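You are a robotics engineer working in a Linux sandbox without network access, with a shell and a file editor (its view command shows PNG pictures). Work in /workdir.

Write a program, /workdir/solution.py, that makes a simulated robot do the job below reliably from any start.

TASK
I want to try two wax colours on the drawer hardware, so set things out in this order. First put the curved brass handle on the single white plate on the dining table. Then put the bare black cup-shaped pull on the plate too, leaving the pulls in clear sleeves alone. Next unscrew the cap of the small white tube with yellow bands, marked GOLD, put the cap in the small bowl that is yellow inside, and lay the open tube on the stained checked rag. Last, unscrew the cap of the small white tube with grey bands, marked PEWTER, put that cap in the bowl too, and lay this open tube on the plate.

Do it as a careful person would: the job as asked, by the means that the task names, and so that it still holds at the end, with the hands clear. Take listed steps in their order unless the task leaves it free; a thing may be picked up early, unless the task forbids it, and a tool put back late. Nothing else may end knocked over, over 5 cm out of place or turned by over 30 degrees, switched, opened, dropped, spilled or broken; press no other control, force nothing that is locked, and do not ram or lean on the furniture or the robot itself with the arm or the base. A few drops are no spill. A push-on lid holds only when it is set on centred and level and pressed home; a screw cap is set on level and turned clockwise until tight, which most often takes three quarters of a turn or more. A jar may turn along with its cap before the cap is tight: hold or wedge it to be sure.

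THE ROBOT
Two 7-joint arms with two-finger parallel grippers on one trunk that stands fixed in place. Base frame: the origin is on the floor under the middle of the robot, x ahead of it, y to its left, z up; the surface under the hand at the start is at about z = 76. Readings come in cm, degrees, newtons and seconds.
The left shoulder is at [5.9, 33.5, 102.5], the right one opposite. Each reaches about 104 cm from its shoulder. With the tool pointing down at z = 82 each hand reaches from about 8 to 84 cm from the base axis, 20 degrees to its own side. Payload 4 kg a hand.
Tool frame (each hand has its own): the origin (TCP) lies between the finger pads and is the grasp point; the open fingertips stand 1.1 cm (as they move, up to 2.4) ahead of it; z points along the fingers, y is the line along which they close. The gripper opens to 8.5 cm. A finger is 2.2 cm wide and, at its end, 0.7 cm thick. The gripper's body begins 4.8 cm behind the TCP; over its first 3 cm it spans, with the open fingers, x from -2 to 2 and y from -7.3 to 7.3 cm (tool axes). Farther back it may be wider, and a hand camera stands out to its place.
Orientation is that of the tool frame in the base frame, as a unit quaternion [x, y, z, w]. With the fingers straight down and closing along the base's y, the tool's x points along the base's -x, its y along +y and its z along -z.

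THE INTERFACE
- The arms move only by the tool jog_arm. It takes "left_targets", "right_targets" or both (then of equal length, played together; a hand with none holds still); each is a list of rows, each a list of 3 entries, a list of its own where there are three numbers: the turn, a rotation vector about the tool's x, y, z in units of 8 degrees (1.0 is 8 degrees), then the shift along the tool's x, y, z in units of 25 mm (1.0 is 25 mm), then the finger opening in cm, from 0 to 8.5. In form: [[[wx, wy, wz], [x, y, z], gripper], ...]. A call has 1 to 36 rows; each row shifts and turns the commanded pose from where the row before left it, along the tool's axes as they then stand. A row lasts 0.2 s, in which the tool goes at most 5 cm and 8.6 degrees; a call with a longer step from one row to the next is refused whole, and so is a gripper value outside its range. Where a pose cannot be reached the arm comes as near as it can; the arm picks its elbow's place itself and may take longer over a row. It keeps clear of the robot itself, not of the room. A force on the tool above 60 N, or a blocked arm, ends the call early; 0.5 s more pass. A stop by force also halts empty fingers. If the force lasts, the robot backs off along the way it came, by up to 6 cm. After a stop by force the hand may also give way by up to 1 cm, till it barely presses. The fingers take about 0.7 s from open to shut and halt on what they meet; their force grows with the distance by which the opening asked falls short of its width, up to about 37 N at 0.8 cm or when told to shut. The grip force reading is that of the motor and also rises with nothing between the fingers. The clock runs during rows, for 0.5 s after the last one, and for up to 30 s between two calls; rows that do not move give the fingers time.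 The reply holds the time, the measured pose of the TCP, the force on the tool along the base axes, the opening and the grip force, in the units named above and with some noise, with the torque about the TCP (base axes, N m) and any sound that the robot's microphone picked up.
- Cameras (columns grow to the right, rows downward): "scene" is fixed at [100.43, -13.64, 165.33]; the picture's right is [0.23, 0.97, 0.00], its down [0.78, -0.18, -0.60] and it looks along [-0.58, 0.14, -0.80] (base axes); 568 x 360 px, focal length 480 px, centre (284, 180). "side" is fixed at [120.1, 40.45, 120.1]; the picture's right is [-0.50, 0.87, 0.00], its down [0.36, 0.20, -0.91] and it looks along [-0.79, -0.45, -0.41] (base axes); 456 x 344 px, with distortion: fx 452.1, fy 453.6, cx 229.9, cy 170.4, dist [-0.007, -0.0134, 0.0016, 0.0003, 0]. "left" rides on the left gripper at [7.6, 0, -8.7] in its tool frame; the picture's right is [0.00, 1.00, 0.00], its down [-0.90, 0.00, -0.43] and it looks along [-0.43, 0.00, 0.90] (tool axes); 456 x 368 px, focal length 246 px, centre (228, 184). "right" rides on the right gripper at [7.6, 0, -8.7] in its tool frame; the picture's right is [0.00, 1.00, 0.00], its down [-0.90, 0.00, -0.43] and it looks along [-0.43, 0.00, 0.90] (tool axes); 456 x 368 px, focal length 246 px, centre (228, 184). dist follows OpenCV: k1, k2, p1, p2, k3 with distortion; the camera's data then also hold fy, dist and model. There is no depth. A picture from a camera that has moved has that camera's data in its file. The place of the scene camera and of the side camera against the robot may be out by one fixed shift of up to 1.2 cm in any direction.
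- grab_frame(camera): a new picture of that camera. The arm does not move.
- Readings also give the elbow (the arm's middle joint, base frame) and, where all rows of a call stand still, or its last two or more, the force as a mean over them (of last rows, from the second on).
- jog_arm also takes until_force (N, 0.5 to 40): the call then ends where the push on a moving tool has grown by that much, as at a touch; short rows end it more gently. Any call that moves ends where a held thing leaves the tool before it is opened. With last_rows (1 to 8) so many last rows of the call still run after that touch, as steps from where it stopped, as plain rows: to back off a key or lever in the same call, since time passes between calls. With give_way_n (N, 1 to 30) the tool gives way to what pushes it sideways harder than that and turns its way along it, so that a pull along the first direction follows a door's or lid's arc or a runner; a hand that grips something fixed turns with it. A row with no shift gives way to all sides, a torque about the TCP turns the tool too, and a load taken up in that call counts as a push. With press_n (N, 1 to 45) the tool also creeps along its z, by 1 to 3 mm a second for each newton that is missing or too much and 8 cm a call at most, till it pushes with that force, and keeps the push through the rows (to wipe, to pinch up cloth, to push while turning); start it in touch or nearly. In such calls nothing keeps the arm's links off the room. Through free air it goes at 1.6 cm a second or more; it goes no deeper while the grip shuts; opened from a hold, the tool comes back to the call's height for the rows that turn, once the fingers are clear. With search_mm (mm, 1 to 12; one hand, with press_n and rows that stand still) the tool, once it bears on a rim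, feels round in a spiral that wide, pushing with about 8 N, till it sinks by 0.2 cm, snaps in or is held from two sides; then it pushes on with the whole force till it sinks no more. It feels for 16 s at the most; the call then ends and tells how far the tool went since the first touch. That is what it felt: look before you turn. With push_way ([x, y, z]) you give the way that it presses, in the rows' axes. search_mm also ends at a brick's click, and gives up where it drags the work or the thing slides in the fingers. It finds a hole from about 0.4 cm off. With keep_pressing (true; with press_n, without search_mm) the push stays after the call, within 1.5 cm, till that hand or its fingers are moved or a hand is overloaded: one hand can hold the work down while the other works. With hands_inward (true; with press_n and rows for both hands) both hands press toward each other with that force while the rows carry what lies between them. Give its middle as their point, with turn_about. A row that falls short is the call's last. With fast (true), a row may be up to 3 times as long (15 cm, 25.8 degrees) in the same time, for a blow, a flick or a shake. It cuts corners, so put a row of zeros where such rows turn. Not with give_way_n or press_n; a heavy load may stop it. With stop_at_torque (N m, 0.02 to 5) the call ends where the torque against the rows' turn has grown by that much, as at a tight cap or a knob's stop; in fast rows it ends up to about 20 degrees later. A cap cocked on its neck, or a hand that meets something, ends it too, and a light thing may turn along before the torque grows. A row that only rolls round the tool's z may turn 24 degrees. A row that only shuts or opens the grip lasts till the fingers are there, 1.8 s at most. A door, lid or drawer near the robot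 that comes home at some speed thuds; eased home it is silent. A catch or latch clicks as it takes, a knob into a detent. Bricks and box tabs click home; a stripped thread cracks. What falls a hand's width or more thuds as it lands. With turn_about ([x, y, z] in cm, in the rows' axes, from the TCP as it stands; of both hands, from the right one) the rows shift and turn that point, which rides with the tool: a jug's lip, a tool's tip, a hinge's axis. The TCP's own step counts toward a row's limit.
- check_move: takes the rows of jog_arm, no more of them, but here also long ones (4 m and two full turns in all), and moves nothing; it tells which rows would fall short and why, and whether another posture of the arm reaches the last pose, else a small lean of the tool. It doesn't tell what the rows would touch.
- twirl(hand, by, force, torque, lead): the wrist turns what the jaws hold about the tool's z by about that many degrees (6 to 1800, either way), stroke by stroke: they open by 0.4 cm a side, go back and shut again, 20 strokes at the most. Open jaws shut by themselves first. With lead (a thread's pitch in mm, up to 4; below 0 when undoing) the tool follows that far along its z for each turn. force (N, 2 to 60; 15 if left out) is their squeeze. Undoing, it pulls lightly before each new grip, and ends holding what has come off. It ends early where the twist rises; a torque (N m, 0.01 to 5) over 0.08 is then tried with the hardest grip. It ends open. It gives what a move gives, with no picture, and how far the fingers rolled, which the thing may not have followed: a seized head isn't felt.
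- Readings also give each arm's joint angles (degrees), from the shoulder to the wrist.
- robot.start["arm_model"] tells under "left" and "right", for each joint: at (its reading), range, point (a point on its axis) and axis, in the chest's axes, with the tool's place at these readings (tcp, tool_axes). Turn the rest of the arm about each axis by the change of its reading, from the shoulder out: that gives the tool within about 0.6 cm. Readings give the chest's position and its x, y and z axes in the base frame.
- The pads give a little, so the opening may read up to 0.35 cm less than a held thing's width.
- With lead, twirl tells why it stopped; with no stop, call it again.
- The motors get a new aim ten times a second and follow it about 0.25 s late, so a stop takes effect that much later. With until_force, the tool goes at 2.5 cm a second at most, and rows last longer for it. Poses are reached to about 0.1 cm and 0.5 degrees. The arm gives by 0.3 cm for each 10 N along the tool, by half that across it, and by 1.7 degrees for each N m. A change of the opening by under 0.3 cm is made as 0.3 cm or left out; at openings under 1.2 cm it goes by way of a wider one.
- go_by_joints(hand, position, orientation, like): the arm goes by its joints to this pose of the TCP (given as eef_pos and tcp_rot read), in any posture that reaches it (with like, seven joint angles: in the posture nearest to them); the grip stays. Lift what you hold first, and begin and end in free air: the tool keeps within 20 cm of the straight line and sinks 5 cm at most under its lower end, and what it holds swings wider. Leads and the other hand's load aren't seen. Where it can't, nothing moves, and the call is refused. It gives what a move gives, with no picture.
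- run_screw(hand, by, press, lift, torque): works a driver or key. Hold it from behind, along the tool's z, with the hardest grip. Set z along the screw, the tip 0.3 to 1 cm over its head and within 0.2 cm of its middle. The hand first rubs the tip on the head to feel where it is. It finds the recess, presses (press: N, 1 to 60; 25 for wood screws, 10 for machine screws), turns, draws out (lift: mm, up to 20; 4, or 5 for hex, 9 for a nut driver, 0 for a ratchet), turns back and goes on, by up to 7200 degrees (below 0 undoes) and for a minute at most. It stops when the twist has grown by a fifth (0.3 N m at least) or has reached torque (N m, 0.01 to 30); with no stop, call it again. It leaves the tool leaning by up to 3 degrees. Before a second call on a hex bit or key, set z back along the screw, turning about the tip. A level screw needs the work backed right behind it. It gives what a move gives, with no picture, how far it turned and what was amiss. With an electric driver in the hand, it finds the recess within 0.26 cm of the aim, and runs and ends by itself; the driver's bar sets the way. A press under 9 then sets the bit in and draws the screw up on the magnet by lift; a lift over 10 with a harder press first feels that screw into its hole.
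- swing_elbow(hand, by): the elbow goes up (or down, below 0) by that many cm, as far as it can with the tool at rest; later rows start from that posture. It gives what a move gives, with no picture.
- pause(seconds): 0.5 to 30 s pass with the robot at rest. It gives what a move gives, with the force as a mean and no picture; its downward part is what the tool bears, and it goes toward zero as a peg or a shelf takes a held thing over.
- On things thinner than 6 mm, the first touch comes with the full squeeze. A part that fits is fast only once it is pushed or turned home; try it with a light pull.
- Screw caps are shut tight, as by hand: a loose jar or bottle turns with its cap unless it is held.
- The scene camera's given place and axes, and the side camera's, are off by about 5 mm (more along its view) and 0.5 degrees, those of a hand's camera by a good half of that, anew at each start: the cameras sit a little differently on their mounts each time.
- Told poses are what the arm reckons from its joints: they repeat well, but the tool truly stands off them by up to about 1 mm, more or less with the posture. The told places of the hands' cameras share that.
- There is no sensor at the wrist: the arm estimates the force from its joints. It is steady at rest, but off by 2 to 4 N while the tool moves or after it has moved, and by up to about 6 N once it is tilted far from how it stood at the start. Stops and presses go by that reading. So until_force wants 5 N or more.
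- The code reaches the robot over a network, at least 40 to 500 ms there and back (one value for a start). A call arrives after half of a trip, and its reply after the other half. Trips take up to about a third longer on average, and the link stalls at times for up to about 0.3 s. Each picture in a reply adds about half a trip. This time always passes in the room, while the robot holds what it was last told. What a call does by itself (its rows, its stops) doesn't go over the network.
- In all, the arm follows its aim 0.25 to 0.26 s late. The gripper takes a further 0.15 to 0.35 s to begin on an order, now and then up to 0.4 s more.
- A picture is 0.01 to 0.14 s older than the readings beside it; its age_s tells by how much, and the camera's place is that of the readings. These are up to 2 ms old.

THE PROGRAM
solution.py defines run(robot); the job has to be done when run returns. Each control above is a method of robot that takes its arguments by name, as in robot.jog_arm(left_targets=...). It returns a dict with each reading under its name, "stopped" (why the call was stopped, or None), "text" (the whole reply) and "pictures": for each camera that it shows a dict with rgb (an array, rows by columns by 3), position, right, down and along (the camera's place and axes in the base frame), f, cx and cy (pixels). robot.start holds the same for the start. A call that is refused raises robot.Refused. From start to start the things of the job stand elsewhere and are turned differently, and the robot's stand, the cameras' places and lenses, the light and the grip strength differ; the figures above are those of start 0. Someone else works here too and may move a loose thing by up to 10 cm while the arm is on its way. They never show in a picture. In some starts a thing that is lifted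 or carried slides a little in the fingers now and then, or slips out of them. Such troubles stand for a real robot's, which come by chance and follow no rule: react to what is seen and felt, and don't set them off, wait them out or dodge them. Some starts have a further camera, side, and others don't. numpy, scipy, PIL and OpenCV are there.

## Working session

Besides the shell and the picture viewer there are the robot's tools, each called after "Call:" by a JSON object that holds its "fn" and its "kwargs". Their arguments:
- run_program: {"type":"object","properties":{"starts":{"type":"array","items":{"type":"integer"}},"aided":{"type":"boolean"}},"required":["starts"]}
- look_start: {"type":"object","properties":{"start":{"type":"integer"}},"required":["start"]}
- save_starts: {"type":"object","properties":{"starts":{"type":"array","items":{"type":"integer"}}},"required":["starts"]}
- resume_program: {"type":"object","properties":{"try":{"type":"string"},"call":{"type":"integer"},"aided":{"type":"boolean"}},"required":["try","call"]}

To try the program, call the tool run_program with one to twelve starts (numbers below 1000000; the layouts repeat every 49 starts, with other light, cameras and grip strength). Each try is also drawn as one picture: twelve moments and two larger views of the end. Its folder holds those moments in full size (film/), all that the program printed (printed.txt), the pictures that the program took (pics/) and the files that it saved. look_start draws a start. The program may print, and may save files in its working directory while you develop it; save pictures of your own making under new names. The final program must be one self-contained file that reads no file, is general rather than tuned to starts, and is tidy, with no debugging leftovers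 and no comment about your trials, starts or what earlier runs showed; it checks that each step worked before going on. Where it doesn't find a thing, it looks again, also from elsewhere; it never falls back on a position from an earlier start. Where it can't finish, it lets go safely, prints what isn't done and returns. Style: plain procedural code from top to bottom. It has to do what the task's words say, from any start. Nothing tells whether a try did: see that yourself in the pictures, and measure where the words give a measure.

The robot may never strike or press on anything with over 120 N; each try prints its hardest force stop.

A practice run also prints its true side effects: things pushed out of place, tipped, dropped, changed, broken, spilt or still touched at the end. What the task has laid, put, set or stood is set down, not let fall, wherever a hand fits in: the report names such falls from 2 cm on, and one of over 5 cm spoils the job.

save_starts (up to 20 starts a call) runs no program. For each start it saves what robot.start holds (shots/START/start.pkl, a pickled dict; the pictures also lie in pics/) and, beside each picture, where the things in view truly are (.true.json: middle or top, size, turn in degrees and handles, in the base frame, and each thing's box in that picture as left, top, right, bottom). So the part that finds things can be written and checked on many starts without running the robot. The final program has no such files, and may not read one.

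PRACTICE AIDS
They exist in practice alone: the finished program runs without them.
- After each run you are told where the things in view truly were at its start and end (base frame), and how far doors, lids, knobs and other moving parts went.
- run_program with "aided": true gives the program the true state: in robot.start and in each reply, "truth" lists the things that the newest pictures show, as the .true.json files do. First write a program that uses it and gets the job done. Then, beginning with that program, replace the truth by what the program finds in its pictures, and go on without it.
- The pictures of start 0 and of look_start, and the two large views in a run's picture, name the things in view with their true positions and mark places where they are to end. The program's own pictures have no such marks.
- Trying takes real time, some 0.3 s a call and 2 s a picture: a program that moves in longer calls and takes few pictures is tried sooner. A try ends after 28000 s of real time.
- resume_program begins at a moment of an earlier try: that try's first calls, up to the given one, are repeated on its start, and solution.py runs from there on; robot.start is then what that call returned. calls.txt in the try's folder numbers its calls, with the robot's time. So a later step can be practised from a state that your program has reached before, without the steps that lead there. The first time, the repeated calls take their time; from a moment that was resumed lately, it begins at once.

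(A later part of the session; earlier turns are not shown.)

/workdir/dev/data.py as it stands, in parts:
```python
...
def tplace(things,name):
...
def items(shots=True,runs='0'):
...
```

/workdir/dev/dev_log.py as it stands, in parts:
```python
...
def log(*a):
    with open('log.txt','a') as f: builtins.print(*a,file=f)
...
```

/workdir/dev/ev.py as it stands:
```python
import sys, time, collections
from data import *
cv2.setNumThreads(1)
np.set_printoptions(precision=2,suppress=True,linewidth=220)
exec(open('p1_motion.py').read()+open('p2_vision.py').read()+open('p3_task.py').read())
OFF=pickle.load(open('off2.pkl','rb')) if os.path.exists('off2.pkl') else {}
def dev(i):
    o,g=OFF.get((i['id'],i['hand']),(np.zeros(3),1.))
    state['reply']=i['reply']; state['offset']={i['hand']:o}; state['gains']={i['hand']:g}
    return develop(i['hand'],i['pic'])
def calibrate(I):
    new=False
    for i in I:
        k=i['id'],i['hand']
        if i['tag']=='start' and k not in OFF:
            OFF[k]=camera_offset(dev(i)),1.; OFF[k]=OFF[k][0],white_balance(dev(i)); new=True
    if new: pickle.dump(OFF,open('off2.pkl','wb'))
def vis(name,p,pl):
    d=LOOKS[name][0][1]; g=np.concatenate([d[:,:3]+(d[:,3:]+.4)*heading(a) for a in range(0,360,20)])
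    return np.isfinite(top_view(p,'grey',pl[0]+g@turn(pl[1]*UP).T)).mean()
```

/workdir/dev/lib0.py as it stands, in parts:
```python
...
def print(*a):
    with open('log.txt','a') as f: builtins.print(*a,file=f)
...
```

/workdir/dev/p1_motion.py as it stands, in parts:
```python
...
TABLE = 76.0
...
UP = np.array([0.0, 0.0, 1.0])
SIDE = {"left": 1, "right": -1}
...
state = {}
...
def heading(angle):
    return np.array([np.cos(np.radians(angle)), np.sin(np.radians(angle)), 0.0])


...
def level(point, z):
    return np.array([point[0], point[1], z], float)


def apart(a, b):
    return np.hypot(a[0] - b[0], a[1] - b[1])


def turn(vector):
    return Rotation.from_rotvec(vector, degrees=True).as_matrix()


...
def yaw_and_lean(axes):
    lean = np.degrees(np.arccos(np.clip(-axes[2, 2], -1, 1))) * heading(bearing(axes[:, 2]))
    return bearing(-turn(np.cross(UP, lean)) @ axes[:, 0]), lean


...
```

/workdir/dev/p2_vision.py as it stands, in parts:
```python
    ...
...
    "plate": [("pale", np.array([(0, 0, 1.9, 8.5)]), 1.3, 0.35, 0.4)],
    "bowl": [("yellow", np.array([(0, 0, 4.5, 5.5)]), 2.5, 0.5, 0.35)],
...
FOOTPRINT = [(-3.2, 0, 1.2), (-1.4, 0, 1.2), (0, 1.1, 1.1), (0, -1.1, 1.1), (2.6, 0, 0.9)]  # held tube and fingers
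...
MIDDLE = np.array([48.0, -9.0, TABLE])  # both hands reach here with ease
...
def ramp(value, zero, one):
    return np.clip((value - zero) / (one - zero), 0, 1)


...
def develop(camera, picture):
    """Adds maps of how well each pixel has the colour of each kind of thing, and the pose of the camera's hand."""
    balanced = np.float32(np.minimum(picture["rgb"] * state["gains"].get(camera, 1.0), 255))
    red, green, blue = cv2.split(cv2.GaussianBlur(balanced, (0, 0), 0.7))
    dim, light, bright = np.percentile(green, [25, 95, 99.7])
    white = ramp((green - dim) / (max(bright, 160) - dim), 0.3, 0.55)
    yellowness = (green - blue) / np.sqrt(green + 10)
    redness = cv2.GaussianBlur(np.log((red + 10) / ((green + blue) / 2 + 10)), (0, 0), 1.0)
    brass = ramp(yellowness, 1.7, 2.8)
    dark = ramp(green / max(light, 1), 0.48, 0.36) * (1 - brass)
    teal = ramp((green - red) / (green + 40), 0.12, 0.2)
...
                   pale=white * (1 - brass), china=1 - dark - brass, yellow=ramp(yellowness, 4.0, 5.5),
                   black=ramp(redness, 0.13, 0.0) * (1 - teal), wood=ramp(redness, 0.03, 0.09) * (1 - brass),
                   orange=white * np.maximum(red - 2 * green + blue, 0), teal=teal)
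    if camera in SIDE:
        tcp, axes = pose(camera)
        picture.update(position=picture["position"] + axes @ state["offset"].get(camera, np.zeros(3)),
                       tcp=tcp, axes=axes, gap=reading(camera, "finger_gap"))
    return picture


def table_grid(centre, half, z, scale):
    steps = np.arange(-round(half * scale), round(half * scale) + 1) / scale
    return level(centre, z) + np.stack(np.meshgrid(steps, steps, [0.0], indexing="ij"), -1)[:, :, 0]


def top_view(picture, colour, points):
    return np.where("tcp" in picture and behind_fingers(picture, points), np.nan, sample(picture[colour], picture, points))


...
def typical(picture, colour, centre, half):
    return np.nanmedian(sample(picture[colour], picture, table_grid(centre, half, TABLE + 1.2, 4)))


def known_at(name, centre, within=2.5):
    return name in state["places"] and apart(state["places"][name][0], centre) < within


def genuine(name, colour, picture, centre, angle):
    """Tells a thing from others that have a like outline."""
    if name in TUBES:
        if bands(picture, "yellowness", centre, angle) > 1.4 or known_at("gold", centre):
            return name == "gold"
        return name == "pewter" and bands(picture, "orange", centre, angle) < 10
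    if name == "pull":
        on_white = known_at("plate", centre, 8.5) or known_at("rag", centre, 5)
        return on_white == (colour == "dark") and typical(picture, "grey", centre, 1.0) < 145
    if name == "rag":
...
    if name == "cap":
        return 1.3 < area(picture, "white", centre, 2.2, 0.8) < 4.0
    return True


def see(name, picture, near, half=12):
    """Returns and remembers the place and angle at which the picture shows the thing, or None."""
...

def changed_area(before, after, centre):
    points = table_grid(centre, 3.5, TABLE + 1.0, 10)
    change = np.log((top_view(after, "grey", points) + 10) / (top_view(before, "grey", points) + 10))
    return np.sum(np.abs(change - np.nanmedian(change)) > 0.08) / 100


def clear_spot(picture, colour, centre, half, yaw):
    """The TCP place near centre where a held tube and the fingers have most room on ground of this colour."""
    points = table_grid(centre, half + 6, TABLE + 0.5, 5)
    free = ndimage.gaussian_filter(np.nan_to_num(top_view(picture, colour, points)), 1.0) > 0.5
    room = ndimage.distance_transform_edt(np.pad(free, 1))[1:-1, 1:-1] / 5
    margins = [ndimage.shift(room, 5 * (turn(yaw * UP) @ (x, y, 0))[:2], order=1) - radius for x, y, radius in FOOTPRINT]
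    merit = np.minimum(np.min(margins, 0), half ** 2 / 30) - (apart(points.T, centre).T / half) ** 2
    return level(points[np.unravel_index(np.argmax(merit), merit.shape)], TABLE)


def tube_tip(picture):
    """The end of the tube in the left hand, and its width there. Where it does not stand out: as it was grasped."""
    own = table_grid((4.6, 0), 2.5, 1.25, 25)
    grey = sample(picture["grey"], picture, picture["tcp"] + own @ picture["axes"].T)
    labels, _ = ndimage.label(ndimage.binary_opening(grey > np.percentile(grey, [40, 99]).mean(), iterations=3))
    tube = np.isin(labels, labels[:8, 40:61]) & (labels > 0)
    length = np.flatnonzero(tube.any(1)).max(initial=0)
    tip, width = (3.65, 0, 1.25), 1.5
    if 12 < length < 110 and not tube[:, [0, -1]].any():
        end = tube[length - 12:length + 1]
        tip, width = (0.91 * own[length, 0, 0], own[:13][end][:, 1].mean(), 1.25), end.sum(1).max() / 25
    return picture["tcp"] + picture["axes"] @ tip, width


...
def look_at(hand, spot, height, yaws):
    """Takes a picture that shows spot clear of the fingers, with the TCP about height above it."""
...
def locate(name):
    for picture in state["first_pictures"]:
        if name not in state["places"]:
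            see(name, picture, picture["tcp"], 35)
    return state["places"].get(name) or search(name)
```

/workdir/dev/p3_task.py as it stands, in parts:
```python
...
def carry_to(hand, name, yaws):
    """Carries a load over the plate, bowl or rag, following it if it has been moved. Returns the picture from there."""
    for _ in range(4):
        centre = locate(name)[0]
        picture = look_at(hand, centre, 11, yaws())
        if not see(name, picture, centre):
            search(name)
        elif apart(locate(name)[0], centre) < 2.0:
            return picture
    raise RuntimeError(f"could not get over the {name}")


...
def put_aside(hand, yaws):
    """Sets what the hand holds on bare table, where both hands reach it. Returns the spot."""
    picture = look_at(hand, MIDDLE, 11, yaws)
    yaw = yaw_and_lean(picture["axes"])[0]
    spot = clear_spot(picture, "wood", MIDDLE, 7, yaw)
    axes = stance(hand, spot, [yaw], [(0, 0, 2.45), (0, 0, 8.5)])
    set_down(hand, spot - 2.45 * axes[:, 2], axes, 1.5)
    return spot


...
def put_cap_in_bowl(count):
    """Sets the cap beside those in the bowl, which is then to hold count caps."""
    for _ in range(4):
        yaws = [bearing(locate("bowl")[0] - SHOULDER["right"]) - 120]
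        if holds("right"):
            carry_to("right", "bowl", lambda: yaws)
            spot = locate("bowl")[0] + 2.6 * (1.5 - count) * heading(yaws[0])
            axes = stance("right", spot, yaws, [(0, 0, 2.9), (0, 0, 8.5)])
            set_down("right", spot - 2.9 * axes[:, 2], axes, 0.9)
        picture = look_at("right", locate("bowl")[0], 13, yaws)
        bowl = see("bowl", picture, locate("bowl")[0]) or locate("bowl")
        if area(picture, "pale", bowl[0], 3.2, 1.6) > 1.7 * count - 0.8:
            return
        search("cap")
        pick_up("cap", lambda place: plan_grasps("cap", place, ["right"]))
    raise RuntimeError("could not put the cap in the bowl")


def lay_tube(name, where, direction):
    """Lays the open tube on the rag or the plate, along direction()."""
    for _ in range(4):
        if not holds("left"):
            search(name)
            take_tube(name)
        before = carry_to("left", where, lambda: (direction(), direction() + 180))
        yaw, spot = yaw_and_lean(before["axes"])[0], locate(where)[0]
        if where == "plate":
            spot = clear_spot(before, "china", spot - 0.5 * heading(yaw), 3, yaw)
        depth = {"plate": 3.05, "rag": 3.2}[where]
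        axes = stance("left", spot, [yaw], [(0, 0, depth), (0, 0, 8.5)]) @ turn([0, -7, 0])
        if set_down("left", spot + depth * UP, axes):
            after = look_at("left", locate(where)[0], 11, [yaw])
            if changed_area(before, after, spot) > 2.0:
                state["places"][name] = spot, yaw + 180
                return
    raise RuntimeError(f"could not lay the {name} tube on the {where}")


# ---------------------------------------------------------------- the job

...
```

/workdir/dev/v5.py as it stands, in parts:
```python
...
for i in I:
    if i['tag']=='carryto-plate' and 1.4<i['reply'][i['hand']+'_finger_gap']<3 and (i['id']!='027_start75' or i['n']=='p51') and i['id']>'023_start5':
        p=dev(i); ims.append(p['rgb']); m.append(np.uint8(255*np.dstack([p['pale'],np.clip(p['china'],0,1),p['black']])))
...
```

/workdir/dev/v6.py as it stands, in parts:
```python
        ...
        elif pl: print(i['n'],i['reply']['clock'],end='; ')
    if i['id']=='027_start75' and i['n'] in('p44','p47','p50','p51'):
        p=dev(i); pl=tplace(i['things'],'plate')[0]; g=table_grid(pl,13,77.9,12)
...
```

```bash
cd /workdir/dev; python3 - <<'E'
s=open('p2_vision.py').read()
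s=s.replace('"plate": [("pale"','"plate": [("light"')
s=s.replace('''    dim, light, bright = np.percentile''','''    low, high, peak = np.percentile''').replace('(green - dim) / (max(bright, 160) - dim)','(green - low) / (max(peak, 160) - low)').replace('green / max(light, 1)','green / max(high, 1)')
old=s[s.index('    picture = dict(picture, grey=green'):s.index('    if camera in SIDE:')]
new='''    picture = dict(picture, grey=green, yellowness=yellowness, white=white, brass=brass, dark=dark, teal=teal,
                   pale=white * (1 - brass), light=np.maximum(white, brass), china=1 - dark - brass,
                   yellow=ramp(yellowness, 4.0, 5.5), orange=white * np.maximum(red - 2 * green + blue, 0),
                   black=ramp(redness, 0.13, 0.0) * (1 - teal), wood=ramp(redness, 0.03, 0.09) * (1 - brass))
'''
s=s.replace(old,new)
s=s.replace('''    if name == "rag":
''','''    if name == "plate":
        return typical(picture, "yellow", centre, 3.0) < 0.1
    if name == "rag":
''')
s=s.replace('''2.2, 0.8) < 4.0
''','''2.2, 0.8) < 4.0 and not known_at("plate", centre, 8.5)
''')
old=s[s.index('def changed_area('):s.index('def tube_tip(')]
new='''def changed_area(before, after, centre):
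    """How many square cm round centre differ between two pictures by more than a soft shadow."""
    points = table_grid(centre, 2.5, TABLE + 1.0, 10)
    change = np.nan_to_num(np.log((top_view(after, "grey", points) + 10) / (top_view(before, "grey", points) + 10)))
    return np.sum(np.abs(change - ndimage.gaussian_filter(change, 6)) > 0.1) / 100


def clear_spot(picture, colour, centre, half, yaw):
    """The TCP place near centre where a held tube and the fingers have most room on ground of this colour."""
    points = table_grid(centre, half + 6, TABLE + 0.5, 5)
    free = ndimage.gaussian_filter(np.nan_to_num(top_view(picture, colour, points)), 1.0) > 0.5
    free = ndimage.binary_opening(np.pad(free[1:-1, 1:-1], 1), iterations=3)
    room = (ndimage.distance_transform_edt(free) - ndimage.distance_transform_edt(~free)) / 5
    margins = [ndimage.shift(room, 5 * (turn(yaw * UP) @ (x, y, 0))[:2], order=1, cval=-5) - radius
               for x, y, radius in FOOTPRINT]
    merit = np.minimum(np.min(margins, 0), half ** 2 / 30) - (apart(points.T, centre).T / half) ** 2 / 2
    return level(points[np.unravel_index(np.argmax(merit), merit.shape)], TABLE)


'''
s=s.replace(old,new)
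open('p2_vision.py','w').write(s)
s=open('p3_task.py').read()
s=s.replace('look_at(hand, centre, 11, yaws())','look_at(hand, centre, OVERLOOK, yaws())').replace('look_at(hand, MIDDLE, 11, yaws)','look_at(hand, MIDDLE, OVERLOOK, yaws)').replace('locate("bowl")[0], 13, yaws)','locate("bowl")[0], OVERLOOK, yaws)')
old=s[s.index('            after = look_at("left"'):s.index('    raise RuntimeError(f"could not lay')]
new='''            state["places"][name] = spot, yaw + 180
            after = look_at("left", locate(where)[0], OVERLOOK, [yaw])
            centre = (see(where, after, spot) or locate(where))[0]
            if changed_area(before, after, spot) > 0.8 and apart(spot, centre) < 6:
                return
'''
s=s.replace(old,new)
open('p3_task.py','w').write(s)
s=open('p1_motion.py').read()
s=s.replace('UP = np','OVERLOOK = 13  # from this far above the table, a hand that holds something sees the whole plate past it\nUP = np')
open('p1_motion.py','w').write(s)
E
cat > v7.py <<'E'
from ev import *
I=items(False); ims=[]; prev=None
for i in I:
    if i['id']<'019': continue
    if i['tag']=='carryto-plate' and 1.4<i['reply'][i['hand']+'_finger_gap']<3 and (i['id']!='027_start75' or i['n']=='p44'):
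        p=dev(i); c=tplace(i['things'],'plate')[0]; yaw=yaw_and_lean(p['axes'])[0]; print(i['id'],(clear_spot(p,'china',c-.5*heading(yaw),3,yaw)-c)[:2],end='; ')
for a,b in zip(I,I[1:]):
    if b['tag'].startswith('laytube') and a['tag'].startswith('carryto'):
        n=b['tag'].split('-')[1]; pl=tplace(b['things'],n)[0]; A,B=dev(a),dev(b); side=heading(yaw_and_lean(B['axes'])[0]+90)
        print(n[0],[changed_area(A,B,pl+k*side) for k in(0,5,-5)],end='; ')
for i in I:
    if i['tag']=='putaside': p=dev(i); print(i['id'],(clear_spot(p,'wood',MIDDLE,7,yaw_and_lean(p['axes'])[0]))[:2],end='; ')
E
python3 v7.py | sed 's/np.float64//g; s/[()]//g'
```

```text
019_start2 [ 2.  -0.5]; 019_start3 [ 2.  -1.3]; 023_start15 [ 2.  -0.5]; 023_start22 [ 2.2 -0.5]; 023_start28 [ 2.  -0.5]; 023_start37 [ 2.2 -1.3]; 023_start51 [ 2.4 -0.5]; 023_start66 [1.4 0.1]; 023_start98 [ 2.  -1.5]; 027_start209 [ 2.2 -0.5]; 027_start59 [-3.8  1.3]; 027_start75 [ 2.  -0.5]; g [11.57, 0.69, 0.31]; p [13.75, 2.57, 13.43]; g [15.13, 2.43, 3.64]; p [17.81, 1.88, 6.96]; g [13.28, 0.52, 0.58]; p [14.51, 1.88, 3.2]; g [14.2, 1.68, 0.59]; p [16.52, 1.2, 3.14]; g [13.15, 1.7, 1.35]; p [16.73, 1.7, 4.9]; g [10.37, 3.22, 0.65]; p [14.7, 1.56, 1.15]; g [12.08, 1.09, 1.15]; p [14.94, 2.44, 2.56]; g [12.49, 0.8, 0.67]; p [18.7, 17.1, 11.58]; g [12.5, 1.31, 0.88]; p [18.32, 0.97, 7.68]; g [12.73, 0.6, 1.1]; p [14.23, 2.4, 6.51]; g [14.55, 1.04, 0.77]; p [15.09, 0.28, 4.1]; g [15.98, 0.9, 1.35]; 023_start15 [48.8 -7.2]; 023_start22 [50.8 -9.6]; 023_start28 [49.4 -7.2]; 026_start129 [43.8 -8.6]; 026_start36 [48.8 -9.6]; 027_start75 [49.4 -7.4]; 027_start75 [49.  -9.4]; 
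```

```bash
cd /workdir/dev; wc -l p1_motion.py p2_vision.py p3_task.py dev_log.py; cat p1_motion.py
```

```text
  214 p1_motion.py
  297 p2_vision.py
  388 p3_task.py
   40 dev_log.py
  939 total
"""Sets out a handle, a cup pull and two opened wax tubes. Units: cm, degrees, newtons."""
import itertools

import cv2
import numpy as np
from scipy import ndimage
from scipy.spatial.transform import Rotation

TABLE = 76.0
CARRY = TABLE + 8.5  # TCP height at which the fingers clear everything on the table
OVERLOOK = 13  # from this far above the table, a hand that holds something sees the whole plate past it
UP = np.array([0.0, 0.0, 1.0])

SIDE = {"left": 1, "right": -1}
OTHER = {"left": "right", "right": "left"}
SHOULDER = {hand: np.array([5.9, 33.5 * side, 102.5]) for hand, side in SIDE.items()}
PARK = {hand: np.array([42.0, 36.0 * side, 102.0]) for hand, side in SIDE.items()}
UPPER_ARM, FOREARM, WRIST = 42.1, 31.4, 30.95
OPEN = 8.5

state = {}


# ---------------------------------------------------------------- geometry

def wrap(angle):
    return (angle + 180) % 360 - 180


def heading(angle):
    return np.array([np.cos(np.radians(angle)), np.sin(np.radians(angle)), 0.0])


def bearing(vector):
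    return np.degrees(np.arctan2(vector[1], vector[0]))


def level(point, z):
    return np.array([point[0], point[1], z], float)


def apart(a, b):
    return np.hypot(a[0] - b[0], a[1] - b[1])


def turn(vector):
    return Rotation.from_rotvec(vector, degrees=True).as_matrix()


def orientation(yaw, lean=(0, 0, 0)):
    """Tool axes with the camera looking toward yaw and the fingers leaning from plumb by the vector lean."""
    return turn(np.cross(lean, UP)) @ turn(yaw * UP) @ np.diag([-1.0, 1.0, -1.0])


def yaw_and_lean(axes):
    lean = np.degrees(np.arccos(np.clip(-axes[2, 2], -1, 1))) * heading(bearing(axes[:, 2]))
    return bearing(-turn(np.cross(UP, lean)) @ axes[:, 0]), lean


def fingertip(gap):
    """How far the fingertips stand ahead of the TCP."""
    return np.interp(gap, [2.0, 4.0, 6.0, 7.5, 8.5], [2.38, 2.22, 1.88, 1.47, 1.07])


def lowest_tcp(axes, opening, floor):
    """The TCP height at which the fingers just clear the floor all the way while they shut."""
    gaps = np.linspace(1.0, opening, 8)
    x, y, z = np.abs(axes[2])
    return floor + np.max(1.1 * x + (gaps / 2 + 0.7) * y + fingertip(gaps) * z)


def posture(hand, point, axes):
    """With the elbow up: the arm's stretch and bearing, the wrist's bend, and its roll from the stop."""
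    span = point - WRIST * axes[:, 2] - SHOULDER[hand]
    stretch = np.linalg.norm(span)
    corner = (stretch ** 2 + FOREARM ** 2 - UPPER_ARM ** 2) / (2 * stretch * FOREARM)
    slope = np.arcsin(span[2] / stretch) - np.arccos(np.clip(corner, -1, 1))
    forearm = heading(bearing(span)) * np.cos(slope) + UP * np.sin(slope)
    hinge = np.cross(forearm, axes[:, 2]) @ axes
    roll = SIDE[hand] * np.degrees(np.arctan2(-hinge[0], hinge[1])) % 360
    return stretch, bearing(span), np.degrees(np.arccos(forearm @ axes[:, 2])), roll


def reachable(hand, point, axes):
    stretch, _, bend, roll = posture(hand, point, axes)
    return 26 < stretch < 72.3 and 15 < bend < 112 and 18 < roll < 342


# ---------------------------------------------------------------- moving

def reading(hand, name):
    return state["reply"][f"{hand}_{name}"]


def pose(hand):
    return np.array(reading(hand, "eef_pos"), float), Rotation.from_quat(reading(hand, "tcp_rot")).as_matrix()


def wrist_roll(hand):
    return 180 - reading(hand, "joint angles")[6]


def roll_needed(hand, point, axes):
    return abs(posture(hand, point, axes)[3] - wrist_roll(hand))


def jog(hand, steps, opening=None, **stops):
    """Plays (turn, shift) steps in tool axes, easing the fingers to opening. Returns why it stopped, or None."""
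    before = state["opening"][hand]
    state["opening"][hand] = before if opening is None else opening
    gaps = np.linspace(before, state["opening"][hand], len(steps) + 1)[1:]
    rows = [[[float(v) / 8 for v in spin], [float(v) / 2.5 for v in shift], float(gap)]
            for (spin, shift), gap in zip(steps, gaps)]
    for first in range(0, len(rows), 36):
        state["reply"] = state["robot"].jog_arm(**{f"{hand}_targets": rows[first:first + 36]}, **stops)
        if state["reply"]["stopped"]:
            break
    return state["reply"]["stopped"]


def grip(hand, opening):
    state["opening"][hand] = opening
    jog(hand, [((0, 0, 0), (0, 0, 0))] * 3)
    return reading(hand, "finger_gap")


def holds(hand):
    return reading(hand, "finger_gap") > max(0.25, state["opening"][hand] + 0.07) and reading(hand, "grip_force") > 0.7


def move(hand, point, axes=None, step=3.5, **options):
    """Goes in a straight line, turning the way round that keeps the wrist off its stop."""
    here, now = pose(hand)
    axes = now if axes is None else axes
    yaw0, lean0 = yaw_and_lean(now)
    yaw1, lean1 = yaw_and_lean(axes)
    _, arm1, _, roll1 = posture(hand, point, axes)
    expected = arm1 - posture(hand, here, now)[1] + SIDE[hand] * (roll1 - wrist_roll(hand))
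    swing = wrap(yaw1 - yaw0)
    if abs(swing) > 3:
        swing = expected + wrap(swing - expected)
    count = int(max(np.linalg.norm(point - here) / step, (abs(swing) + np.linalg.norm(lean1 - lean0)) / 8.3)) + 1
    steps = []
    for part in np.arange(1, count + 1) / count:
        then = orientation(yaw0 + part * swing, lean0 + part * (lean1 - lean0))
        steps.append((Rotation.from_matrix(now.T @ then).as_rotvec(degrees=True), now.T @ (point - here) / count))
        now = then
    stopped = jog(hand, steps, **options)
    if stopped and "left the tool" in stopped:
        return move(hand, point, axes, step, **options)
    return stopped


def roll_hand(hand, angle, ahead=0.0):
    count = int(abs(angle) / (8.5 if ahead else 20)) + 1
    return jog(hand, [((0, 0, angle / count), (0, 0, ahead / count))] * count)


def rise(hand, z=CARRY):
    here, _ = pose(hand)
    if here[2] < z - 0.3:
        move(hand, level(here, z), step=2.0)


def go_elbow_up(hand, point, axes):
    _, arm, bend, roll = posture(hand, point, axes)
    try:
        state["reply"] = state["robot"].go_by_joints(
            hand=hand, position=point.tolist(), orientation=Rotation.from_matrix(axes).as_quat().tolist(),
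            like=[float(angle) for angle in (-SIDE[hand] * arm, 20, 0, 160 - bend, 0, bend, 180 - roll)])
    except state["robot"].Refused:
        state["reply"] = state["robot"].swing_elbow(hand=hand, by=20)


def untwist(hand):
    """Brings an arm that is twisted at the shoulder into the plain elbow-up posture."""
    if abs(reading(hand, "joint angles")[2]) >= 80:
        rise(hand, PARK[hand][2])
        go_elbow_up(hand, *pose(hand))


def park(hand, y=0.0):
    """Sends the hand to its own side, at least as far as y. With a load it stays low and goes no farther."""
    point = PARK[hand].copy()
    point[1:] = (y, CARRY) if holds(hand) else (SIDE[hand] * max(SIDE[hand] * y, abs(point[1])), point[2])
    rise(hand)
    move(hand, point, orientation(bearing(point - SHOULDER[hand]) + SIDE[hand] * np.clip(wrist_roll(hand), 40, 320)))


def travel(hand, point, axes):
    """Goes through free air, first sending the other hand out of the way."""
    if SIDE[hand] * (point[1] - pose(OTHER[hand])[0][1]) < 26:
        park(OTHER[hand], point[1] - SIDE[hand] * 32)
    rise(hand)
    for attempt in range(3):
        if attempt:
            rise(hand, CARRY + 7)
            go_elbow_up(hand, level(point, max(point[2], CARRY + 7)), axes)
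        move(hand, point, axes)
        here, now = pose(hand)
        if np.linalg.norm(here - point) < 1.0 and np.trace(now.T @ axes) > 2.99:
            return
    raise RuntimeError(f"the {hand} hand cannot get to {np.round(point)}")


def stance(hand, spot, yaws, offsets):
    """The most upright axes, facing one of yaws, with which the hand can have spot at each offset in its tool frame."""
    outward = heading(bearing(spot - SHOULDER[hand]))
    for lean in sorted(range(-24, 45, 4), key=abs):
        options = [orientation(yaw, lean * outward) for yaw in yaws]
        options = [axes for axes in options if all(reachable(hand, spot - axes @ offset, axes) for offset in offsets)]
        if options:
            return min(options, key=lambda axes: roll_needed(hand, spot - axes @ offsets[0], axes))
    raise RuntimeError(f"the {hand} hand cannot reach {np.round(spot)}")
```

```bash
cd /workdir/dev; cat p2_vision.py
```

```text
# ---------------------------------------------------------------- seeing

def chain(*discs):
    return np.concatenate([np.linspace(a, b, 8) for a, b in zip(discs, discs[1:])])


def mirrored(discs):
    return np.concatenate([discs, np.multiply(discs, (1, -1, 1, 1))])


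def shell(width, height):
    """A quarter of a hollow ellipsoid that lies on one of its rims."""
    return np.array([(width * (np.cos(a) * np.cos(b) - 0.5), 4.5 * np.sin(a), height * np.cos(a) * np.sin(b), 0.33)
                     for a in np.linspace(-1.57, 1.57, 33) for b in np.linspace(0, 1.57, 12)])


TUBES = ("gold", "pewter")
HANDLE = mirrored(chain(*[(x, y, 0.55, 0.58) for x, y in
                          ((0, 0), (-0.08, 1.5), (-0.38, 3.0), (-0.93, 4.4), (-1.88, 5.05), (-3.25, 5.05))]))
BODY = (-3.6, 0, 0.3, 0.3), (-3.6, 1.1, 0.3, 0.3), (-3.1, 0.65, 0.4, 0.72), (1.9, 0, 1.0, 0.97)
# The ways in which each thing can look: a colour map, a shape made of discs (x, y, height, radius), the width of the
# bands compared along its outline, and the least contrast between them and share of them in view that count as seen.
TUBE = [("white", mirrored(chain(*BODY, (3.0, 0, 1.1, 0.65), (3.75, 0, 1.2, 0.78))), 0.8, 0.52, 0.85),
        ("white", mirrored(chain(*BODY, (3.0, 0, 1.1, 0.4), (3.5, 0, 1.2, 0.4))), 0.8, 0.55, 0.85)]
LOOKS = {
    "handle": [("brass", HANDLE, 0.9, 0.4, 0.85)],
    "pull": [("black", shell(3.4, 2.25), 1.2, 0.55, 0.85), ("black", shell(2.25, 3.4), 1.2, 0.5, 0.85),
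             ("dark", shell(3.4, 2.25), 1.2, 0.33, 0.85), ("dark", shell(2.25, 3.4), 1.2, 0.25, 0.85)],
    "gold": TUBE,
    "pewter": TUBE,
    "cap": [("pale", np.array([(0, 0, 0.8, 0.85)]), 0.7, 0.55, 0.95)],
    "plate": [("light", np.array([(0, 0, 1.9, 8.5)]), 1.3, 0.35, 0.4)],
    "bowl": [("yellow", np.array([(0, 0, 4.5, 5.5)]), 2.5, 0.5, 0.35)],
    "rag": [("pale", chain((-5.5, 0, 0.4, 4.2), (5.5, 0, 0.4, 4.2)), 4.0, 0.45, 0.4)],
}
FOOTPRINT = [(-3.2, 0, 1.2), (-1.4, 0, 1.2), (0, 1.1, 1.1), (0, -1.1, 1.1), (2.6, 0, 0.9)]  # held tube and fingers
WORK_X = (26.0, 91.0)  # from the table's near edge to the end of the arms' reach
MIDDLE = np.array([48.0, -9.0, TABLE])  # both hands reach here with ease
SWEEP = [level((x, y), TABLE) for x in range(32, 85, 13) for y in range(-54, 21, 24) if x - y < 110]


def ramp(value, zero, one):
    return np.clip((value - zero) / (one - zero), 0, 1)


def sample(image, picture, points):
    """The image's values where the picture shows these points, NaN outside it."""
    rays = points - picture["position"]
    depth = np.maximum(rays @ picture["along"], 0.01) / picture["f"]
    rows = picture["cy"] - 0.5 + rays @ picture["down"] / depth
    columns = picture["cx"] - 0.5 + rays @ picture["right"] / depth
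    return ndimage.map_coordinates(image, [rows, columns], order=1, cval=np.nan)


def behind_fingers(picture, points):
    eye = (picture["position"] - picture["tcp"]) @ picture["axes"]
    rays = (points - picture["position"]) @ picture["axes"]
    hit = eye + rays * ((1.1 - eye[0]) / np.minimum(rays[..., :1], -0.001))
    beside = np.abs(hit[..., 1]) > 0.75 * picture["gap"] / 2 - 0.1
    return (hit[..., 2] < fingertip(picture["gap"]) + 0.3) & (beside | (hit[..., 2] < -3.4) | (picture["gap"] < 7))


def camera_offset(picture):
    """How far the camera sits from its told place, from the bright edges of the open finger pads."""
    sides = [((1.1, y, z), (0, out, 0)) for y, out in ((4.38, -0.07), (5.01, 0.07)) for z in np.linspace(-2.25, 0.9, 8)]
    ends = [((1.1, y, z), (0, 0, out)) for z, out in ((-2.45, -0.07), (1.1, 0.1)) for y in np.linspace(4.5, 4.9, 5)]
    edges, outward = np.moveaxis(np.concatenate([np.array(sides + ends) * (1, side, 1) for side in (1, -1)]), 1, 0)
    offset = np.zeros(3)
    for step, count in ((0.1, 10), (0.025, 4)):
        offsets = offset + step * np.array(list(itertools.product(range(-count, count + 1), repeat=3)))
        inside, outside = (sample(picture["grey"], picture, picture["tcp"] + (points - offsets[:, None]) @ picture["axes"].T)
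                           for points in (edges - outward, edges + outward))
        contrast = np.clip(inside - outside, 0, None).mean(1)
        offset = offsets[np.argmax(contrast)]
    return offset if contrast.max() > 15 else np.zeros(3)


def white_balance(picture):
    """The gains that take the camera's colour cast out, from the bluish grey inner faces of the open fingers."""
    faces = np.array(list(itertools.product(np.linspace(-0.6, 0.6, 7), (-4.38, 4.38), np.linspace(-2, 0.6, 12))))
    points = picture["tcp"] + faces @ picture["axes"].T
    gains = np.divide((0.94, 1.0, 1.03), [np.median(sample(np.float32(channel), picture, points)) + 1
                                          for channel in cv2.split(picture["rgb"])])
    return gains / gains.min()


def develop(camera, picture):
    """Adds maps of how well each pixel has the colour of each kind of thing, and the pose of the camera's hand."""
    balanced = np.float32(np.minimum(picture["rgb"] * state["gains"].get(camera, 1.0), 255))
    red, green, blue = cv2.split(cv2.GaussianBlur(balanced, (0, 0), 0.7))
    low, high, peak = np.percentile(green, [25, 95, 99.7])
    white = ramp((green - low) / (max(peak, 160) - low), 0.3, 0.55)
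    yellowness = (green - blue) / np.sqrt(green + 10)
    redness = cv2.GaussianBlur(np.log((red + 10) / ((green + blue) / 2 + 10)), (0, 0), 1.0)
    brass = ramp(yellowness, 1.7, 2.8)
    dark = ramp(green / max(high, 1), 0.48, 0.36) * (1 - brass)
    teal = ramp((green - red) / (green + 40), 0.12, 0.2)
    picture = dict(picture, grey=green, yellowness=yellowness, white=white, brass=brass, dark=dark, teal=teal,
                   pale=white * (1 - brass), light=np.maximum(white, brass), china=1 - dark - brass,
                   yellow=ramp(yellowness, 4.0, 5.5), orange=white * np.maximum(red - 2 * green + blue, 0),
                   black=ramp(redness, 0.13, 0.0) * (1 - teal), wood=ramp(redness, 0.03, 0.09) * (1 - brass))
    if camera in SIDE:
        tcp, axes = pose(camera)
        picture.update(position=picture["position"] + axes @ state["offset"].get(camera, np.zeros(3)),
                       tcp=tcp, axes=axes, gap=reading(camera, "finger_gap"))
    return picture


def table_grid(centre, half, z, scale):
    steps = np.arange(-round(half * scale), round(half * scale) + 1) / scale
    return level(centre, z) + np.stack(np.meshgrid(steps, steps, [0.0], indexing="ij"), -1)[:, :, 0]


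def top_view(picture, colour, points):
    return np.where("tcp" in picture and behind_fingers(picture, points), np.nan, sample(picture[colour], picture, points))


def extent(look):
    discs, band = look[1:3]
    return np.max(np.hypot(discs[:, 0], discs[:, 1]) + discs[:, 3]) + band + 0.3


def outline(look, picture, centre, angle, scale):
    """Masks of the bands just inside and outside the outline that the thing, lying there, has in a top view."""
    discs, band = look[1:3]
    eye = picture["position"] - level(centre, TABLE)
    zoom = (eye[2] - discs[:, 2].mean()) / (eye[2] - discs[:, 2:3])
    middles = eye + (discs[:, :3] @ turn(angle * UP).T - eye) * zoom
    half = round(extent(look) * scale)
    mask = np.zeros((6 * half + 3,) * 2, np.uint8)
    for (x, y, _), radius in zip((48 * (middles * scale + half) + 16).astype(int).tolist(),
                                 (48 * discs[:, 3] * zoom[:, 0] * scale - 8).astype(int).tolist()):
        cv2.circle(mask, (y, x), radius, 255, -1, shift=4)
    mask = cv2.resize(mask, (2 * half + 1,) * 2, interpolation=cv2.INTER_AREA)
    brush = cv2.getStructuringElement(cv2.MORPH_ELLIPSE, (2 * round(band * scale) + 1,) * 2)
    return np.float32(mask - cv2.erode(mask, brush)), np.float32(cv2.dilate(mask, brush) - mask)


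def match(look, picture, centre, half, scale, angles):
    """For each point of a grid round centre: how well the thing's outline fits there at best, and at which angle."""
    colour, discs = look[:2]
    points = table_grid(centre, half + extent(look), TABLE + discs[:, 2].mean(), scale)
    view = np.float32(np.nan_to_num(top_view(picture, colour, points), nan=0.5))
    masks = [outline(look, picture, centre, angle, scale) for angle in angles]
    scores = [cv2.matchTemplate(view, inner / inner.sum() - outer / outer.sum(), cv2.TM_CCORR) for inner, outer in masks]
    edge = round(extent(look) * scale)
    return np.max(scores, 0), points[edge:-edge, edge:-edge], angles[np.argmax(scores, 0)]


def weakest_side(look, picture, point, angle):
    """The contrast along the worst half of a fitted outline, and the share of the outline that is in view."""
    points = table_grid(point, extent(look), point[2], 8)
    view = top_view(picture, look[0], points)
    inner, outer = outline(look, picture, point, angle, 8)
    shown = np.isfinite(view) & (inner + outer > 0)
    halves = [shown & ((points - points[inner > 0].mean(0)) @ heading(side) > 0) for side in range(0, 360, 30)]
    contrasts = [np.average(view[half], weights=inner[half]) - np.average(view[half], weights=outer[half])
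                 for half in halves if min(inner[half].sum() / inner.sum(), outer[half].sum() / outer.sum()) > 0.2]
    return min(contrasts, default=0.0), outer[shown].sum() / outer.sum()


def sightings(look, picture, centre, half):
    """The fits (contrast, share in view, place, angle) of a thing's outline within half of centre, best first."""
    turns = len(look[1]) > 1
    all_round = np.arange(0, 360 if turns else 1, 12)
    scores, points, _ = match(look, picture, centre, half, 2.5, all_round)
    peaks = (scores == ndimage.maximum_filter(scores, 15)) & (scores > 0.25)
    found = []
    for point in points[peaks][np.argsort(-scores[peaks])][:10]:
        angles = all_round
        for window, scale in ((1.6, 5), (0.6, 10)):
            fit = match(look, picture, point, window, scale, angles)
            _, point, angle = (part[np.unravel_index(np.argmax(fit[0]), fit[0].shape)] for part in fit)
            angles = np.unique(angle + turns * np.arange(-8, 9, 2))
        found.append((*weakest_side(look, picture, point, angle), level(point, TABLE), angle))
    return sorted(found, key=lambda sighting: -sighting[0] * sighting[1])


def bands(picture, colour, centre, angle):
    """How far a tube's bands stand out from its body in the given colour."""
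    own = table_grid((0, 0), 3.6, 0, 10)[:-8, 29:44]
    own[..., 2] = np.interp(own[..., 0], [-3.9, 2.5], [0.35, 1.8])
    return np.ptp(np.nanpercentile(sample(picture[colour], picture, centre + own @ turn(angle * UP).T), [50, 99]))


def typical(picture, colour, centre, half):
    return np.nanmedian(sample(picture[colour], picture, table_grid(centre, half, TABLE + 1.2, 4)))


def known_at(name, centre, within=2.5):
    return name in state["places"] and apart(state["places"][name][0], centre) < within


def genuine(name, colour, picture, centre, angle):
    """Tells a thing from others that have a like outline."""
    if name in TUBES:
        if bands(picture, "yellowness", centre, angle) > 1.4 or known_at("gold", centre):
            return name == "gold"
        return name == "pewter" and bands(picture, "orange", centre, angle) < 10
    if name == "pull":
        on_white = known_at("plate", centre, 8.5) or known_at("rag", centre, 5)
        return on_white == (colour == "dark") and typical(picture, "grey", centre, 1.0) < 145
    if name == "plate":
        return typical(picture, "yellow", centre, 3.0) < 0.1
    if name == "rag":
        return typical(picture, "teal", centre, 3.0) < 0.1 and apart(centre, locate("plate")[0]) > 11
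    if name == "cap":
        return 1.3 < area(picture, "white", centre, 2.2, 0.8) < 4.0 and not known_at("plate", centre, 8.5)
    return True


def see(name, picture, near, half=12):
    """Returns and remembers the place and angle at which the picture shows the thing, or None."""
    for look in LOOKS[name]:
        colour, _, _, least_contrast, least_shown = look
        for contrast, shown, centre, angle in sightings(look, picture, near, half):
            clear = contrast > least_contrast and shown > least_shown and (shown > 0.7 or known_at(name, centre))
            if clear and WORK_X[0] < centre[0] < WORK_X[1] and genuine(name, colour, picture, centre, angle):
                state["places"][name] = centre, angle
                return centre, angle


def area(picture, colour, centre, radius, height):
    """How many square cm of a colour lie within radius of centre."""
    points = table_grid(centre, radius, TABLE + height, 10)
    return np.nansum(top_view(picture, colour, points[apart(points.T, centre).T < radius])) / 100


def changed_area(before, after, centre):
    """How many square cm round centre differ between two pictures by more than a soft shadow."""
    points = table_grid(centre, 2.5, TABLE + 1.0, 10)
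    change = np.nan_to_num(np.log((top_view(after, "grey", points) + 10) / (top_view(before, "grey", points) + 10)))
    return np.sum(np.abs(change - ndimage.gaussian_filter(change, 6)) > 0.1) / 100


def clear_spot(picture, colour, centre, half, yaw):
    """The TCP place near centre where a held tube and the fingers have most room on ground of this colour."""
    points = table_grid(centre, half + 6, TABLE + 0.5, 5)
    free = ndimage.gaussian_filter(np.nan_to_num(top_view(picture, colour, points)), 1.0) > 0.5
    free = ndimage.binary_opening(np.pad(free[1:-1, 1:-1], 1), iterations=3)
    room = (ndimage.distance_transform_edt(free) - ndimage.distance_transform_edt(~free)) / 5
    margins = [ndimage.shift(room, 5 * (turn(yaw * UP) @ (x, y, 0))[:2], order=1, cval=-5) - radius
               for x, y, radius in FOOTPRINT]
    merit = np.minimum(np.min(margins, 0), half ** 2 / 30) - (apart(points.T, centre).T / half) ** 2 / 2
    return level(points[np.unravel_index(np.argmax(merit), merit.shape)], TABLE)


def tube_tip(picture):
    """The end of the tube in the left hand, and its width there. Where it does not stand out: as it was grasped."""
    own = table_grid((4.6, 0), 2.5, 1.25, 25)
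    grey = sample(picture["grey"], picture, picture["tcp"] + own @ picture["axes"].T)
    labels, _ = ndimage.label(ndimage.binary_opening(grey > np.percentile(grey, [40, 99]).mean(), iterations=3))
    tube = np.isin(labels, labels[:8, 40:61]) & (labels > 0)
    length = np.flatnonzero(tube.any(1)).max(initial=0)
    tip, width = (3.65, 0, 1.25), 1.5
    if 12 < length < 110 and not tube[:, [0, -1]].any():
        end = tube[length - 12:length + 1]
        tip, width = (0.91 * own[length, 0, 0], own[:13][end][:, 1].mean(), 1.25), end.sum(1).max() / 25
    return picture["tcp"] + picture["axes"] @ tip, width


def photo(camera):
    return develop(camera, state["robot"].grab_frame(camera=camera)["pictures"][camera])


def look_at(hand, spot, height, yaws):
    """Takes a picture that shows spot clear of the fingers, with the TCP about height above it."""
    offset = np.array([6.1 - 0.17 * height, 0, height])
    axes = stance(hand, spot, yaws, [offset])
    if not holds(hand):
        state["opening"][hand] = OPEN
    travel(hand, spot - axes @ offset, axes)
    return photo(hand)


def search(name):
    """Looks all over the table, first where the thing was last seen and where the scene camera hints at it."""
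    hints = [(fit[2], 8 - 6 * fit[0]) for fit in sightings(LOOKS[name][0], photo("scene"), MIDDLE, 55)[:2]] + [(MIDDLE, 20)]
    if name in state["places"]:
        hints.append((state["places"][name][0], -8))
    spots = sorted(SWEEP, key=lambda spot: min(apart(spot, hint) + doubt for hint, doubt in hints))
    for height, yaws in ((26, (0, 30, -30, 180)), (20, (90, -90))):
        for spot in spots:
            hand = max(SIDE, key=lambda hand: SIDE[hand] * spot[1] - 40 * holds(hand))
            place = see(name, look_at(hand, spot, height, yaws), spot, 30)
            if place:
                return place
    raise RuntimeError(f"the {name} is nowhere to be seen")


def locate(name):
    for picture in state["first_pictures"]:
        if name not in state["places"]:
            see(name, picture, picture["tcp"], 35)
    return state["places"].get(name) or search(name)
```

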